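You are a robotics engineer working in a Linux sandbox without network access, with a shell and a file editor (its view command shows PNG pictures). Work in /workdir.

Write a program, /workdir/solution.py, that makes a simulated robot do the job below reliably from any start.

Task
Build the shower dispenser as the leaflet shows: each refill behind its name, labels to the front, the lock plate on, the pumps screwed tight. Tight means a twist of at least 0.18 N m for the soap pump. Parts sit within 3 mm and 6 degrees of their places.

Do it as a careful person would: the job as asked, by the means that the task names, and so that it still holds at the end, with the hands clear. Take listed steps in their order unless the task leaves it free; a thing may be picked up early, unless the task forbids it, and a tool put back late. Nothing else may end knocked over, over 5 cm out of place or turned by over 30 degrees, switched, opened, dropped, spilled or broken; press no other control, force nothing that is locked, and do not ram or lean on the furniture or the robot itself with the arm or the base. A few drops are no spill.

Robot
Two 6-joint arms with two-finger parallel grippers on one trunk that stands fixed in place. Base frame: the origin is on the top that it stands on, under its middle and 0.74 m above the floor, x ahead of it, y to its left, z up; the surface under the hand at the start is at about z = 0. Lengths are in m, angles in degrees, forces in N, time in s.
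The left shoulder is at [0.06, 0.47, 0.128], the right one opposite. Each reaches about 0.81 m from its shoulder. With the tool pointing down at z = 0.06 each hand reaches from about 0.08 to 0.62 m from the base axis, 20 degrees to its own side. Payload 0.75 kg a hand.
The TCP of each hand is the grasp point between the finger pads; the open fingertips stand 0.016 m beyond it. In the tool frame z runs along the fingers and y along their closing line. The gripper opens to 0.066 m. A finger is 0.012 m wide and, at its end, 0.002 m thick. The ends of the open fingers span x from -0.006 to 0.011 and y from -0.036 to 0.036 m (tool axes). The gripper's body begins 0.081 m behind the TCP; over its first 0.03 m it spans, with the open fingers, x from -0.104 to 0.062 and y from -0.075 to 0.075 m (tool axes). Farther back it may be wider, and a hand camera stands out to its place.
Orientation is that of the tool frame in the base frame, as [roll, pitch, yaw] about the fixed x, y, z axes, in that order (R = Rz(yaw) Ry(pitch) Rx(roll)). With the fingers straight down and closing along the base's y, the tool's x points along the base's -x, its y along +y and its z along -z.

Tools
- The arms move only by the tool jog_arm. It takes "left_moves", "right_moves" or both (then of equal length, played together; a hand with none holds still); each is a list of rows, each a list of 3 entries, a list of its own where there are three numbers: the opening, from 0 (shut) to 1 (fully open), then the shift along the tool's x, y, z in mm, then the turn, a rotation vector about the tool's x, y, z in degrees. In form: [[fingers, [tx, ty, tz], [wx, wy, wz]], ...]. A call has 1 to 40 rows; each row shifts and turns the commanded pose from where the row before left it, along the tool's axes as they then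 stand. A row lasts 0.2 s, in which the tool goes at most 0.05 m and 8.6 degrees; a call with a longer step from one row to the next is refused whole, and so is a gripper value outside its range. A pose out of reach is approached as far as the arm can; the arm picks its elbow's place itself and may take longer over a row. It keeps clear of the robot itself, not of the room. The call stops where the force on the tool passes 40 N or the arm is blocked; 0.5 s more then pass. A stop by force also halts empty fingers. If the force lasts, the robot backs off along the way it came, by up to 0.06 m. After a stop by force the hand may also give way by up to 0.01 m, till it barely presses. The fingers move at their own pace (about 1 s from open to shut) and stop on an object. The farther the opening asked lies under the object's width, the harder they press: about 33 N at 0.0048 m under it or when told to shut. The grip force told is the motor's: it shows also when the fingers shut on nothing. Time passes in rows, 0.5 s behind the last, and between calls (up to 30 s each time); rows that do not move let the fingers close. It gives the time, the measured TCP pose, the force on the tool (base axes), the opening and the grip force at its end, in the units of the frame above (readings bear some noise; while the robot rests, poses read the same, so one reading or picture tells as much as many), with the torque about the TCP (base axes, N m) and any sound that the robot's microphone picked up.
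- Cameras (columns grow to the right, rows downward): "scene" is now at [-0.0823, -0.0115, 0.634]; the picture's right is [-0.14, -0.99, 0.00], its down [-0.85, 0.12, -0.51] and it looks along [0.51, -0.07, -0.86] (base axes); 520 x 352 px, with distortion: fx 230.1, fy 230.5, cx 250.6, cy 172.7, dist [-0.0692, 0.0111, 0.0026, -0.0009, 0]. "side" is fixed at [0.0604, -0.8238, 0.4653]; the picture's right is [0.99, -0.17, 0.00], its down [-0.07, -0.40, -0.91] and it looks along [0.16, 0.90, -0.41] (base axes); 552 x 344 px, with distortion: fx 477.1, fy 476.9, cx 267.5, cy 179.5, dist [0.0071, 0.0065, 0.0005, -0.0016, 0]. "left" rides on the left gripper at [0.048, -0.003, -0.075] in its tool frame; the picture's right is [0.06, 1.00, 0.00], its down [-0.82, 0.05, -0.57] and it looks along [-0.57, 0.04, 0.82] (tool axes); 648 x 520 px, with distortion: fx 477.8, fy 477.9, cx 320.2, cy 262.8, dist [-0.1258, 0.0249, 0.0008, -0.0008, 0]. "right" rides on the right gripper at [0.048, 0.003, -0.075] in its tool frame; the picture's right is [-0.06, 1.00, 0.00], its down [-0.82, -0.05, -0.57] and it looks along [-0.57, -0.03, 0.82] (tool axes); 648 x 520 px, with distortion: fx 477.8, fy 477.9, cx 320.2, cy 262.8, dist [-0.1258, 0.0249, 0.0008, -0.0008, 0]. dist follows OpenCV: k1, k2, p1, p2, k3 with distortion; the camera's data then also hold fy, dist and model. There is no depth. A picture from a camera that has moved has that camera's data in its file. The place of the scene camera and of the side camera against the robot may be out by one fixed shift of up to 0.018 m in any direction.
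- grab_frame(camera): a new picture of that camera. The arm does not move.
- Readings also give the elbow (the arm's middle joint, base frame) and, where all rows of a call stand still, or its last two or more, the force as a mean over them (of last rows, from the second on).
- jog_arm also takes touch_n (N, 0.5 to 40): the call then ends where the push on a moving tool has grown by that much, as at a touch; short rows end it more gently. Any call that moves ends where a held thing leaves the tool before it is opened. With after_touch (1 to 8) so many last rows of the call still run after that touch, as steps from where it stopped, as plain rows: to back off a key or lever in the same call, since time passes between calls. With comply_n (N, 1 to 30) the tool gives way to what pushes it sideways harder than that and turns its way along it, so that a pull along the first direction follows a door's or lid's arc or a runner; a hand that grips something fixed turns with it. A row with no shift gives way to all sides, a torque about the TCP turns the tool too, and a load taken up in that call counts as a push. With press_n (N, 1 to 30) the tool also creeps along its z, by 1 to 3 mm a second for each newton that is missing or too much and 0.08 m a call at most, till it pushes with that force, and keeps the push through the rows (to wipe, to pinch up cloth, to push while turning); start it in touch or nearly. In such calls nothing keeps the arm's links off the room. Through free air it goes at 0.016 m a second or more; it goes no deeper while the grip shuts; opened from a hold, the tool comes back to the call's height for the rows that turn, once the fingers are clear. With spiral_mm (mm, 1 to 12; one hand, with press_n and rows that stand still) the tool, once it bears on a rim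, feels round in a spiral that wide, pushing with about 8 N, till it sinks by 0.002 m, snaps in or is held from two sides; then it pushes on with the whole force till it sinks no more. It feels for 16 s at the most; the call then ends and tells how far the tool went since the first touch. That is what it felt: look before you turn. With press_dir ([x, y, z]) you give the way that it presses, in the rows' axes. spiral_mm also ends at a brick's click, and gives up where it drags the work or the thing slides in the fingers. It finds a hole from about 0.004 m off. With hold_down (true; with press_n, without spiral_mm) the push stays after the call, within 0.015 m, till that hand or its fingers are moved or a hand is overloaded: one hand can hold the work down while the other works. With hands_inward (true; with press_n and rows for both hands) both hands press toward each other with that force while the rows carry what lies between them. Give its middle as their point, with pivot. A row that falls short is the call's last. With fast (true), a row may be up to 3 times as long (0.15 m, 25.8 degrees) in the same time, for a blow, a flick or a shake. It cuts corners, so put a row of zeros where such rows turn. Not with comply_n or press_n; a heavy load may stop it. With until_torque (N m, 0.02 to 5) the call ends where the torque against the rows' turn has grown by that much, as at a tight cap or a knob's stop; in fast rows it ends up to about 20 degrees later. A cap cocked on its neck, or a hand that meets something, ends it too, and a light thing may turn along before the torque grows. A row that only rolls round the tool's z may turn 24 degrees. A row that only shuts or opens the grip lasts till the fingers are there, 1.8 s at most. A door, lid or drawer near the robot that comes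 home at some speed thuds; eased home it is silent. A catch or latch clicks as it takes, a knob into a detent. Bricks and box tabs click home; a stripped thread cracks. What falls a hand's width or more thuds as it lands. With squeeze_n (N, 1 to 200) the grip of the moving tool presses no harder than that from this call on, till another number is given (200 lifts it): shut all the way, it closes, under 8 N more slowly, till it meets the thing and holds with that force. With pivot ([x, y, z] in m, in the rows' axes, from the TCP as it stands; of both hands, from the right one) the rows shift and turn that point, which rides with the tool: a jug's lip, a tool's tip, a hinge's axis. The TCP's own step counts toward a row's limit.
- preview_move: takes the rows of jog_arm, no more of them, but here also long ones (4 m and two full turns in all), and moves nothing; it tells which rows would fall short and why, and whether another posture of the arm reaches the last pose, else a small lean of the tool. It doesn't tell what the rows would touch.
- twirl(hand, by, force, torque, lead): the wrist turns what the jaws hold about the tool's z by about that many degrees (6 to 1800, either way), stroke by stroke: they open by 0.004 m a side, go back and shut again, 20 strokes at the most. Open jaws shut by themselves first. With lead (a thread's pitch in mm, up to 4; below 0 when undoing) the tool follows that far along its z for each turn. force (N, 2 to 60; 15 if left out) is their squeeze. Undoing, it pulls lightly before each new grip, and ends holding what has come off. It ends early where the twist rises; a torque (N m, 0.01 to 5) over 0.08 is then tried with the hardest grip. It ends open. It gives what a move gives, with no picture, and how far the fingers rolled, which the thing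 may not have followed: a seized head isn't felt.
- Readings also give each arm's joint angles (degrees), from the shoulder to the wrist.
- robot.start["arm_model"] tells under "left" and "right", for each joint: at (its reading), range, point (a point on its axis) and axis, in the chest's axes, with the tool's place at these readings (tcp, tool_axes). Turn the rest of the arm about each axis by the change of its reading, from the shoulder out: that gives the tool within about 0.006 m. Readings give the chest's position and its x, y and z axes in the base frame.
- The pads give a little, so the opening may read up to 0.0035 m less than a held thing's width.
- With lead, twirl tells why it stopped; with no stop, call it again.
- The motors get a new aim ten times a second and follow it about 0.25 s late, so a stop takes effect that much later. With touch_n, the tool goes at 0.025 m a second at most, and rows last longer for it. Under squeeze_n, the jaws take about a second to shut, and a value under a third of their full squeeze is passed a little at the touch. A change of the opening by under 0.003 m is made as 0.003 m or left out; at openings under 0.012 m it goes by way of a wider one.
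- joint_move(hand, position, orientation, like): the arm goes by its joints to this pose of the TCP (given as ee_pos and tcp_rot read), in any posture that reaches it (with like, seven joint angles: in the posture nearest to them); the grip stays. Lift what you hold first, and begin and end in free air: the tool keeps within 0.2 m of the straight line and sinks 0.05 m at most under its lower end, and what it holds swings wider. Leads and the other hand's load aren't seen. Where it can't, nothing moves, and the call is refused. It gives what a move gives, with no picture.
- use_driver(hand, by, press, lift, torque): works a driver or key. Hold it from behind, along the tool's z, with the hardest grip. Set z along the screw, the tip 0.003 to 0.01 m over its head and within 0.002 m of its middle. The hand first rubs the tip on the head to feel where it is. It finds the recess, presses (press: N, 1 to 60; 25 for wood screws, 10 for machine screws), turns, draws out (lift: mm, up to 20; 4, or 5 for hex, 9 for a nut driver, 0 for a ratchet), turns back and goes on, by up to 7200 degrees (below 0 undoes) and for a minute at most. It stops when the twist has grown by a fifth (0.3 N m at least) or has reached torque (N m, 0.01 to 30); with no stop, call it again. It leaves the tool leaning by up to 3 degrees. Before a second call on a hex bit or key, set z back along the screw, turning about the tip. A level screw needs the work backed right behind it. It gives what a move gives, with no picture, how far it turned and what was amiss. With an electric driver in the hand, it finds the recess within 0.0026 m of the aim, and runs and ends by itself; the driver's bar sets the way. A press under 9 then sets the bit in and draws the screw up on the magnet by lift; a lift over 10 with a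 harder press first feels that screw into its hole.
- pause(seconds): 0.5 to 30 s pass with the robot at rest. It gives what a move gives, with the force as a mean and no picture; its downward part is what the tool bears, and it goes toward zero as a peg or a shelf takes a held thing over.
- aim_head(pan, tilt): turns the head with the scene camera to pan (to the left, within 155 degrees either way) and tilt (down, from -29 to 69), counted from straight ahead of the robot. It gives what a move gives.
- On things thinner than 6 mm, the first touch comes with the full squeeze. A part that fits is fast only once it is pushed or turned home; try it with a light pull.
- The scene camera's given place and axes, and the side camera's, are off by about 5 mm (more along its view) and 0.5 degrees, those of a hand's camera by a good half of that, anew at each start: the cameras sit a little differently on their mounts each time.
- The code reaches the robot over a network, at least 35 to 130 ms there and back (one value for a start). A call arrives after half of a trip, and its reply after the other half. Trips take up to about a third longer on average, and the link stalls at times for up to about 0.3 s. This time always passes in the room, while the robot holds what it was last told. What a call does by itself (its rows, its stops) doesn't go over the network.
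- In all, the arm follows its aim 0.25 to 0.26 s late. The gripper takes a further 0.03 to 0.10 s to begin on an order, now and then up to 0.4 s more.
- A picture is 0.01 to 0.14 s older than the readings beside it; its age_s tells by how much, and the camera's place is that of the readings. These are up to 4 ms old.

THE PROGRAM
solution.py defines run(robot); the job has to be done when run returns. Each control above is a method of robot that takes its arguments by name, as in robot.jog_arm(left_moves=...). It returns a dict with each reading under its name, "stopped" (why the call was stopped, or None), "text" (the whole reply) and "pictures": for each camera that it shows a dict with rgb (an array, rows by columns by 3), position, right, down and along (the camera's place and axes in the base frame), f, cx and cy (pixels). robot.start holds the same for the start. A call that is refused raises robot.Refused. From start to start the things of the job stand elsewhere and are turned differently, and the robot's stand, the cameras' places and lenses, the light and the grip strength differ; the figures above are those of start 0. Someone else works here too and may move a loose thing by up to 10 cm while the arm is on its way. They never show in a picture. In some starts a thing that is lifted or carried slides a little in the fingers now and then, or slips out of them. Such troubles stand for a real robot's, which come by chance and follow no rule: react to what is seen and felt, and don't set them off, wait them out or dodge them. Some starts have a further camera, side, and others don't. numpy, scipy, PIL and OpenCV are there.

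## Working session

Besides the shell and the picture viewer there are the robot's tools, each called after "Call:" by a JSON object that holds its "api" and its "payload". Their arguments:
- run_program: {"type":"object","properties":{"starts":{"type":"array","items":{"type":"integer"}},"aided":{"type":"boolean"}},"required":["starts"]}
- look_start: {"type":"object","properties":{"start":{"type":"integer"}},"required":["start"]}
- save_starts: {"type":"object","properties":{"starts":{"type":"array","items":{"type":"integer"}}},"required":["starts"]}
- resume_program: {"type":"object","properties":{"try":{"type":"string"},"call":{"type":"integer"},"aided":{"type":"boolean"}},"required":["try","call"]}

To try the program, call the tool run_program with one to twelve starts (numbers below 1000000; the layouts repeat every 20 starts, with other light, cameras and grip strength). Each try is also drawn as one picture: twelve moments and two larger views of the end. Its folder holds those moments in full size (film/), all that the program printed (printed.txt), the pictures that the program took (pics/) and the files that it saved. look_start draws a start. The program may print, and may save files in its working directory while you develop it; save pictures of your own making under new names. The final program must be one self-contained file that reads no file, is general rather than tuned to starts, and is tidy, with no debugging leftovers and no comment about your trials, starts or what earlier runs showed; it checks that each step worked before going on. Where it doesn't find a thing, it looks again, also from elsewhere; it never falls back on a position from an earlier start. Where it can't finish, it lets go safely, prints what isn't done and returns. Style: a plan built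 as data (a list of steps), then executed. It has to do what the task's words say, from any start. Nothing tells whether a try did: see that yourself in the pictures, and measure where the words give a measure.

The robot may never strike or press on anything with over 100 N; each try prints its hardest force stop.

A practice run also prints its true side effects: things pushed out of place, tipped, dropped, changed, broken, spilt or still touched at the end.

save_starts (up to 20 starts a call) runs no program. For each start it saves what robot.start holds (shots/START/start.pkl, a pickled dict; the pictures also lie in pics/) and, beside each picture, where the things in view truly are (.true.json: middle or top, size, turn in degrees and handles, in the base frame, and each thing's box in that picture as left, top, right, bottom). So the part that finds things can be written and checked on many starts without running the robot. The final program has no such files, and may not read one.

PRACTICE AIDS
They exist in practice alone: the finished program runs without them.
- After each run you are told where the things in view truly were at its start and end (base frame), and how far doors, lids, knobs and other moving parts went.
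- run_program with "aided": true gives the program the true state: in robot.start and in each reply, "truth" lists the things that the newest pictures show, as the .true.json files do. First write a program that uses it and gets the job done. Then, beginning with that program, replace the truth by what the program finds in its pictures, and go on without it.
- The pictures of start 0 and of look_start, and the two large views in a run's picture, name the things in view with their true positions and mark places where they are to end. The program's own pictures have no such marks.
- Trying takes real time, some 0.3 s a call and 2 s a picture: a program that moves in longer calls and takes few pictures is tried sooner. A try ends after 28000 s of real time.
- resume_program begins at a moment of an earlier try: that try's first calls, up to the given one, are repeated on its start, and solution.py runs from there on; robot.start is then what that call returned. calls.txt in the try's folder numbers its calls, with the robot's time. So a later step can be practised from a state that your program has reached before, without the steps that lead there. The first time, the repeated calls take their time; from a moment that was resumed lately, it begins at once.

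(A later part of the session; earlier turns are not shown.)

```bash
cd /workdir; for s in 360 361 362 363; do echo == $s; sed -n '/STEP set a pump/,$p' runs/039_start$s/spy.txt | grep -v "  see \|vague\|lower\|picked\|  set \[\|detect" | cut -c1-110 | grep -v "tight False \[\]" | grep -v "REVIEW.*True"| sed 's/\[[0-9., -]*\]*$//' | awk '{$1="";print}' | tr '\n' ';' | sed 's/stroke/st/g; s/guess/g/g; s/  */ /g' | fold -w 220; echo; done
```

```text
== 360
 t=376 cpu=86 STEP set a pump on the body wash; pick pump right tilt 20; set_down pump on body wash; started 30; t=441 cpu=96 STEP screw the body wash pump tight; st ['right'] now 728 g 728 z 33.3 tight True; UNSCREW fro
m 728; undo st -28 -> 700 g 700; undo st -233 -> 469 g 468; undo st -330 -> 139 g 139; undo st -184 -> -49 g -45; UNSCREWED -49; pick pump right tilt 20; set_down pump on body wash; started 30; st ['right'] now 729 g 728
 z 33.0 tight True; t=853 cpu=132 STEP set a pump on the conditioner; pick pump right tilt 10; set_down pump on conditioner; started 30; t=917 cpu=142 STEP screw the conditioner pump tight; st ['right'] now 728 g 728 z 3
3.0 tight True; UNSCREW from 728; undo st -28 -> 701 g 700; undo st -225 -> 476 g 476; undo st -322 -> 154 g 154; undo st -199 -> -45 g -45; UNSCREWED -45; pick pump right tilt 10; set_down pump on conditioner; started 3
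0; st ['right'] now 729 g 728 z 32.4 tight True; t=1295 cpu=181 STEP set a pump on the shampoo; pick pump right tilt 20; set_down pump on shampoo; started 30; t=1352 cpu=189 STEP screw the shampoo pump tight; st ['right'
] now 728 g 728 z 33.4 tight True; UNSCREW from 728; undo st -28 -> 701 g 701; undo st -330 -> 370 g 371; undo st -247 -> 123 g 123; undo st -168 -> -36 g -44; UNSCREWED -36; pick pump right tilt 0; set_down pump on sham
poo; started 30; st ['right'] now 730 g 728 z 33.6 tight True; t=1710 cpu=224 STEP see that the pumps have stayed tight; t=1721 cpu=228 STEP clear the hands; body wash pump is screwed on by 729 degrees, with 0.35 N m.; c
onditioner pump is screwed on by 729 degrees, with 0.31 N m.; shampoo pump is screwed on by 730 degrees, with 0.32 N m.; dispenser is built.; calls 993 cpu 228;
== 361
 t=422 cpu=93 STEP set a pump on the body wash; pick pump right tilt 20; set_down pump on body wash; started 30; t=479 cpu=102 STEP screw the body wash pump tight; st ['right'] now 729 g 728 z 32.8 tight True; UNSCREW fr
om 729; undo st -28 -> 701 g 701; undo st -165 -> 536 g 536; undo st -165 -> 372 g 371; undo st -165 -> 207 g 207; undo st -166 -> 42 g 42; undo st -83 -> -41 g -41; UNSCREWED -41; pick pump right tilt 20; set_down pump 
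on body wash; started 30; st ['right'] now 730 g 728 z 33.0 tight True; t=1005 cpu=150 STEP set a pump on the conditioner; pick pump right tilt 10; set_down pump on conditioner; started 30; t=1060 cpu=160 STEP screw the 
conditioner pump tight; st ['right'] now 727 g 728 z 33.0 tight True; UNSCREW from 727; undo st -28 -> 700 g 700; undo st -322 -> 378 g 378; undo st -240 -> 138 g 138; undo st -183 -> -44 g -45; UNSCREWED -44; pick pump 
right tilt 10; set_down pump on conditioner; started 30; st ['right'] now 730 g 728 z 32.8 tight True; t=1422 cpu=196 STEP set a pump on the shampoo; pick pump right tilt 10; set_down pump on shampoo; started 30; t=1483 
cpu=205 STEP screw the shampoo pump tight; st ['right'] now 728 g 728 z 33.1 tight True; UNSCREW from 728; undo st -28 -> 701 g 700; undo st -323 -> 378 g 378; undo st -337 -> 40 g 40; undo st -85 -> -44 g -45; UNSCREWED
 -44; pick pump right tilt 0; set_down pump on shampoo; started 30; st ['right'] now 728 g 728 z 32.9 tight True; t=1846 cpu=241 STEP see that the pumps have stayed tight; t=1857 cpu=245 STEP clear the hands; body wash p
ump is screwed on by 730 degrees, with 0.55 N m.; conditioner pump is screwed on by 730 degrees, with 0.39 N m.; shampoo pump is screwed on by 728 degrees, with 0.38 N m.; dispenser is built.; calls 1118 cpu 245;
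== 362
 t=1191 cpu=852 STEP set a pump on the shampoo; pick pump right tilt 20; set_down pump on shampoo; started 30; t=1267 cpu=872 STEP screw the shampoo pump tight; st ['right'] now 699 g 728 z 31.2 tight False; st ['right']
 now 717 g 699 z 31.6 tight False; st ['right'] now 727 g 728 z 32.3 tight True; UNSCREW from 727; undo st -28 -> 699 g 699; undo st -255 -> 444 g 444; undo st -322 -> 123 g 122; undo st -167 -> -45 g -45; UNSCREWED -45;
 pick pump left tilt 0; set_down pump on shampoo; started 30; st ['right'] now 730 g 728 z 32.8 tight True; t=1706 cpu=915 STEP set a pump on the conditioner; pick pump right tilt 10; set_down pump on conditioner; SLID p
ump [ 0.17 -0.13 0.5 ] 7; started 30; t=1773 cpu=926 STEP screw the conditioner pump tight; st ['right'] now 730 g 728 z 32.4 tight True; UNSCREW from 730; undo st -28 -> 702 g 702; undo st -330 -> 372 g 372; undo st -24
7 -> 124 g 125; undo st -169 -> -43 g -45; UNSCREWED -43; pick pump right tilt 10; set_down pump on conditioner; started 30; st ['right'] now 730 g 728 z 32.3 tight True; t=2143 cpu=967 STEP set a pump on the body wash; 
pick pump right tilt 10; set_down pump on body wash; SLID pump [0.06 0.11 3.79] 2; started 30; t=2195 cpu=976 STEP screw the body wash pump tight; st ['right'] now 728 g 728 z 32.7 tight True; UNSCREW from 728; undo st -
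28 -> 700 g 700; undo st -323 -> 377 g 378; undo st -240 -> 137 g 137; undo st -182 -> -43 g -45; UNSCREWED -43; pick pump right tilt 0; set_down pump on body wash; started 30; st ['right'] now 730 g 728 z 32.2 tight Tru
e; t=2564 cpu=1017 STEP see that the pumps have stayed tight; t=2574 cpu=1021 STEP clear the hands; shampoo pump is screwed on by 730 degrees, with 0.36 N m.; conditioner pump is screwed on by 730 degrees, with 0.41 N m.
; body wash pump is screwed on by 730 degrees, with 0.35 N m.; dispenser is built.; calls 1199 cpu 1021;
== 363
 t=375 cpu=99 STEP set a pump on the shampoo; pick pump right tilt 20; SLID pump [-0.23 1.17 8.09] 3; set_down pump on shampoo; started 30; t=446 cpu=111 STEP screw the shampoo pump tight; st ['right'] now 727 g 728 z 33
.4 tight True; UNSCREW from 727; undo st -28 -> 699 g 700; undo st -225 -> 475 g 475; undo st -322 -> 154 g 153; undo st -195 -> -40 g -41; UNSCREWED -40; pick pump right tilt 20; set_down pump on shampoo; SLID pump [0.1
5 0.01 0.17] 5; started 30; st ['right'] now 731 g 728 z 33.1 tight True; t=800 cpu=146 STEP set a pump on the conditioner; pick pump right tilt 0; set_down pump on conditioner; started 30; t=866 cpu=158 STEP screw the c
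onditioner pump tight; st ['right'] now 728 g 728 z 33.6 tight True; UNSCREW from 728; undo st -28 -> 700 g 700; undo st -323 -> 382 g 378; undo st -262 -> 119 g 120; undo st -164 -> -45 g -45; UNSCREWED -45; pick pump r
ight tilt 0; set_down pump on conditioner; started 30; st ['right'] now 731 g 728 z 33.3 tight True; t=1206 cpu=194 STEP set a pump on the body wash; pick pump right tilt 10; set_down pump on body wash; started 30; t=125
8 cpu=203 STEP screw the body wash pump tight; st ['right'] now 729 g 728 z 32.6 tight True; UNSCREW from 729; undo st -28 -> 700 g 700; undo st -323 -> 379 g 378; undo st -247 -> 131 g 131; undo st -176 -> -44 g -45; UN
SCREWED -44; pick pump right tilt 0; set_down pump on body wash; started 30; st ['right'] now 731 g 728 z 32.6 tight True; t=1614 cpu=239 STEP see that the pumps have stayed tight; t=1627 cpu=242 STEP clear the hands; sh
ampoo pump is screwed on by 731 degrees, with 0.34 N m.; conditioner pump is screwed on by 731 degrees, with 0.33 N m.; body wash pump is screwed on by 731 degrees, with 0.34 N m.; dispenser is built.; calls 960 cpu 242;
```

```bash
cd /workdir; grep -v "  see \|vague\|lower\|picked\|  set \[" runs/039_start362/spy.txt | cut -c1-170 | sed -n '1,75p'
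```

```text
#0 t=0 cpu=0 STEP see the right fingers
#8   detect leaflet 0.81 (None, array([562.5 ,  63.29, 128.7 ]), '', 28)
#8   detect holder 0.83 (None, array([289.87, -31.61,  69.9 ]), '', 0)
#8   detect pump stand 0.80 (None, array([ 227.17, -266.08,   28.44]), '', 1)
#8   detect shampoo 0.79 (None, array([347.15, 223.54,  60.63]), '', 1)
#8   detect body wash 0.85 (None, array([213.1 , 179.86,  58.65]), '', 0)
#8   detect conditioner 0.87 (None, array([242.77, 329.07,  55.6 ]), '', 1)
#8   detect lock plate 0.82 (None, array([126.01, -30.54,  19.82]), '', 0)
#8   detect pump 0.87 ('pump stand', array([ 284.88, -284.22,   68.94]), '', 1)
#8   detect pump 0.85 ('pump stand', array([ 220.19, -271.53,   69.68]), '', 2)
#8   detect pump 0.83 ('pump stand', array([ 156.84, -258.64,   71.64]), '', 1)
#9 t=13 cpu=39 STEP see the left fingers
#10 t=13 cpu=39 STEP look over the pumps
#14 t=51 cpu=44 STEP look over the holder
#18 t=56 cpu=45 STEP look over the holder
#25 t=71 cpu=48 STEP read the names
#25 t=71 cpu=48 STEP find the shampoo label
#33 t=89 cpu=50 STEP find the body wash label
#33 t=89 cpu=50 STEP find the conditioner label
 signs {0: {-80: 'shampoo', 0: 'conditioner', 80: 'body wash'}, 3.141592653589793: {-80: 'conditioner', 0: 'conditioner'}} ink {'shampoo': {0: [0.0], 1: [0.0], 2: [0.0]},
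#37 t=95 cpu=50 STEP put the body wash behind its name
#37  pick body wash left tilt 30
#49  set_down body wash on holder [ 324.39 -110.47   13.94]
#54   peek
#74 t=143 cpu=58 STEP put the conditioner behind its name
#74  pick conditioner left tilt 10
#86  set_down conditioner on holder [295.23 -34.4   13.98]
#90 SLID conditioner [0.09 0.27 2.63] 1
#91   peek
#111 t=191 cpu=67 STEP put the shampoo behind its name
#111  pick shampoo left tilt 0
#122  set_down shampoo on holder [266.31  38.63  13.99]
#144 t=239 cpu=77 STEP see the body wash label in front
#144 t=239 cpu=77 STEP see the conditioner label in front
#144 t=239 cpu=77 STEP see the shampoo label in front
#144 t=239 cpu=77 STEP put the lock plate on
#144  pick lock plate right tilt 10
#158  set_down lock plate on holder [296.83 -35.85 113.4 ]
#163   peek
#189 SLID lock plate [ 0.41 -1.45 -3.09] 10
#190   peek
#210   peek
#229 SLID lock plate [ 0.09 -2.   -1.48] 6
  # 230 jog_arm STOP stopped in row 3 (right hand): the held thing left the tool; the commanded pose is now the measured one
put the lock plate on: the lock plate slipped out of the fingers
#237   detect lock plate 0.44 ('holder', array([288.96, -36.91, 101.6 ]), '', 1)
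#239   detect lock plate 0.45 ('holder', array([282.  , -38.43, 102.75]), '', 1)
#241   detect lock plate 0.47 ('holder', array([283.07, -38.15, 105.97]), '', 1)
#244   detect lock plate+ 0.95 (None, array([332.05,  10.96,  86.74]), 'askew', 52)
#244  pick lock plate left tilt 10
put the lock plate on: the lock plate is not where it was
#256   detect lock plate 0.47 ('holder', array([286.66, -37.61, 101.69]), '', 2)
#258   detect lock plate 0.47 ('holder', array([284.49, -39.25, 104.71]), '', 1)
#260   detect lock plate 0.48 ('holder', array([284.71, -36.02, 106.04]), '', 1)
#263   detect lock plate+ 0.66 (None, array([439.55, -69.42,  94.13]), 'askew', 55)
#263  pick lock plate right tilt 30
put the lock plate on: the lock plate is not where it was
#274   detect lock plate 0.44 ('holder', array([285.45, -37.25, 102.45]), '', 1)
#276   detect lock plate 0.48 (None, array([370.05,  24.45,  -0.72]), '', 2)
#278   detect lock plate 0.52 ('holder', array([284.28, -35.86, 106.36]), '', 1)
#281   detect lock plate+ 0.34 (None, array([ 486.03, -125.03,  258.3 ]), 'askew', 5)
#283   detect lock plate+ 0.26 (None, array([440.87, -52.96,  94.88]), 'askew', 49)
#285   detect lock plate+ 0.66 (None, array([ 467.3 , -109.07,  296.77]), 'askew', 37)
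#285  pick lock plate right tilt 50
put the lock plate on: the fingers didn't close on the lock plate
#300   detect lock plate 0.46 ('holder', array([283.97, -35.82, 103.68]), '', 1)
#302   detect lock plate 0.46 (None, array([370.12,  23.02,  -0.83]), '', 3)
#304   detect lock plate 0.51 ('holder', array([284.8 , -33.98, 104.28]), '', 1)
#307   detect lock plate+ 0.33 (None, array([421.75, -48.  ,  18.93]), '', 0)
#309   detect lock plate+ 0.31 (None, array([ 495.85, -147.95,   76.65]), 'askew', 71)
#311   detect lock plate+ 0.29 (None, array([ 517.11, -137.69,  297.3 ]), 'askew', 19)
#313   detect lock plate+ 0.25 (None, array([430.37, -83.4 , 106.25]), 'askew', 50)
#316   detect lock plate 0.18 (None, array([ 387.19, -103.85,   17.91]), '', 0)
#318   detect lock plate 0.40 (None, array([358.8 , -31.5 ,   3.56]), '', 0)
#320   detect lock plate 0.57 ('holder', array([295.38, -35.46, 130.58]), '', 1)
```

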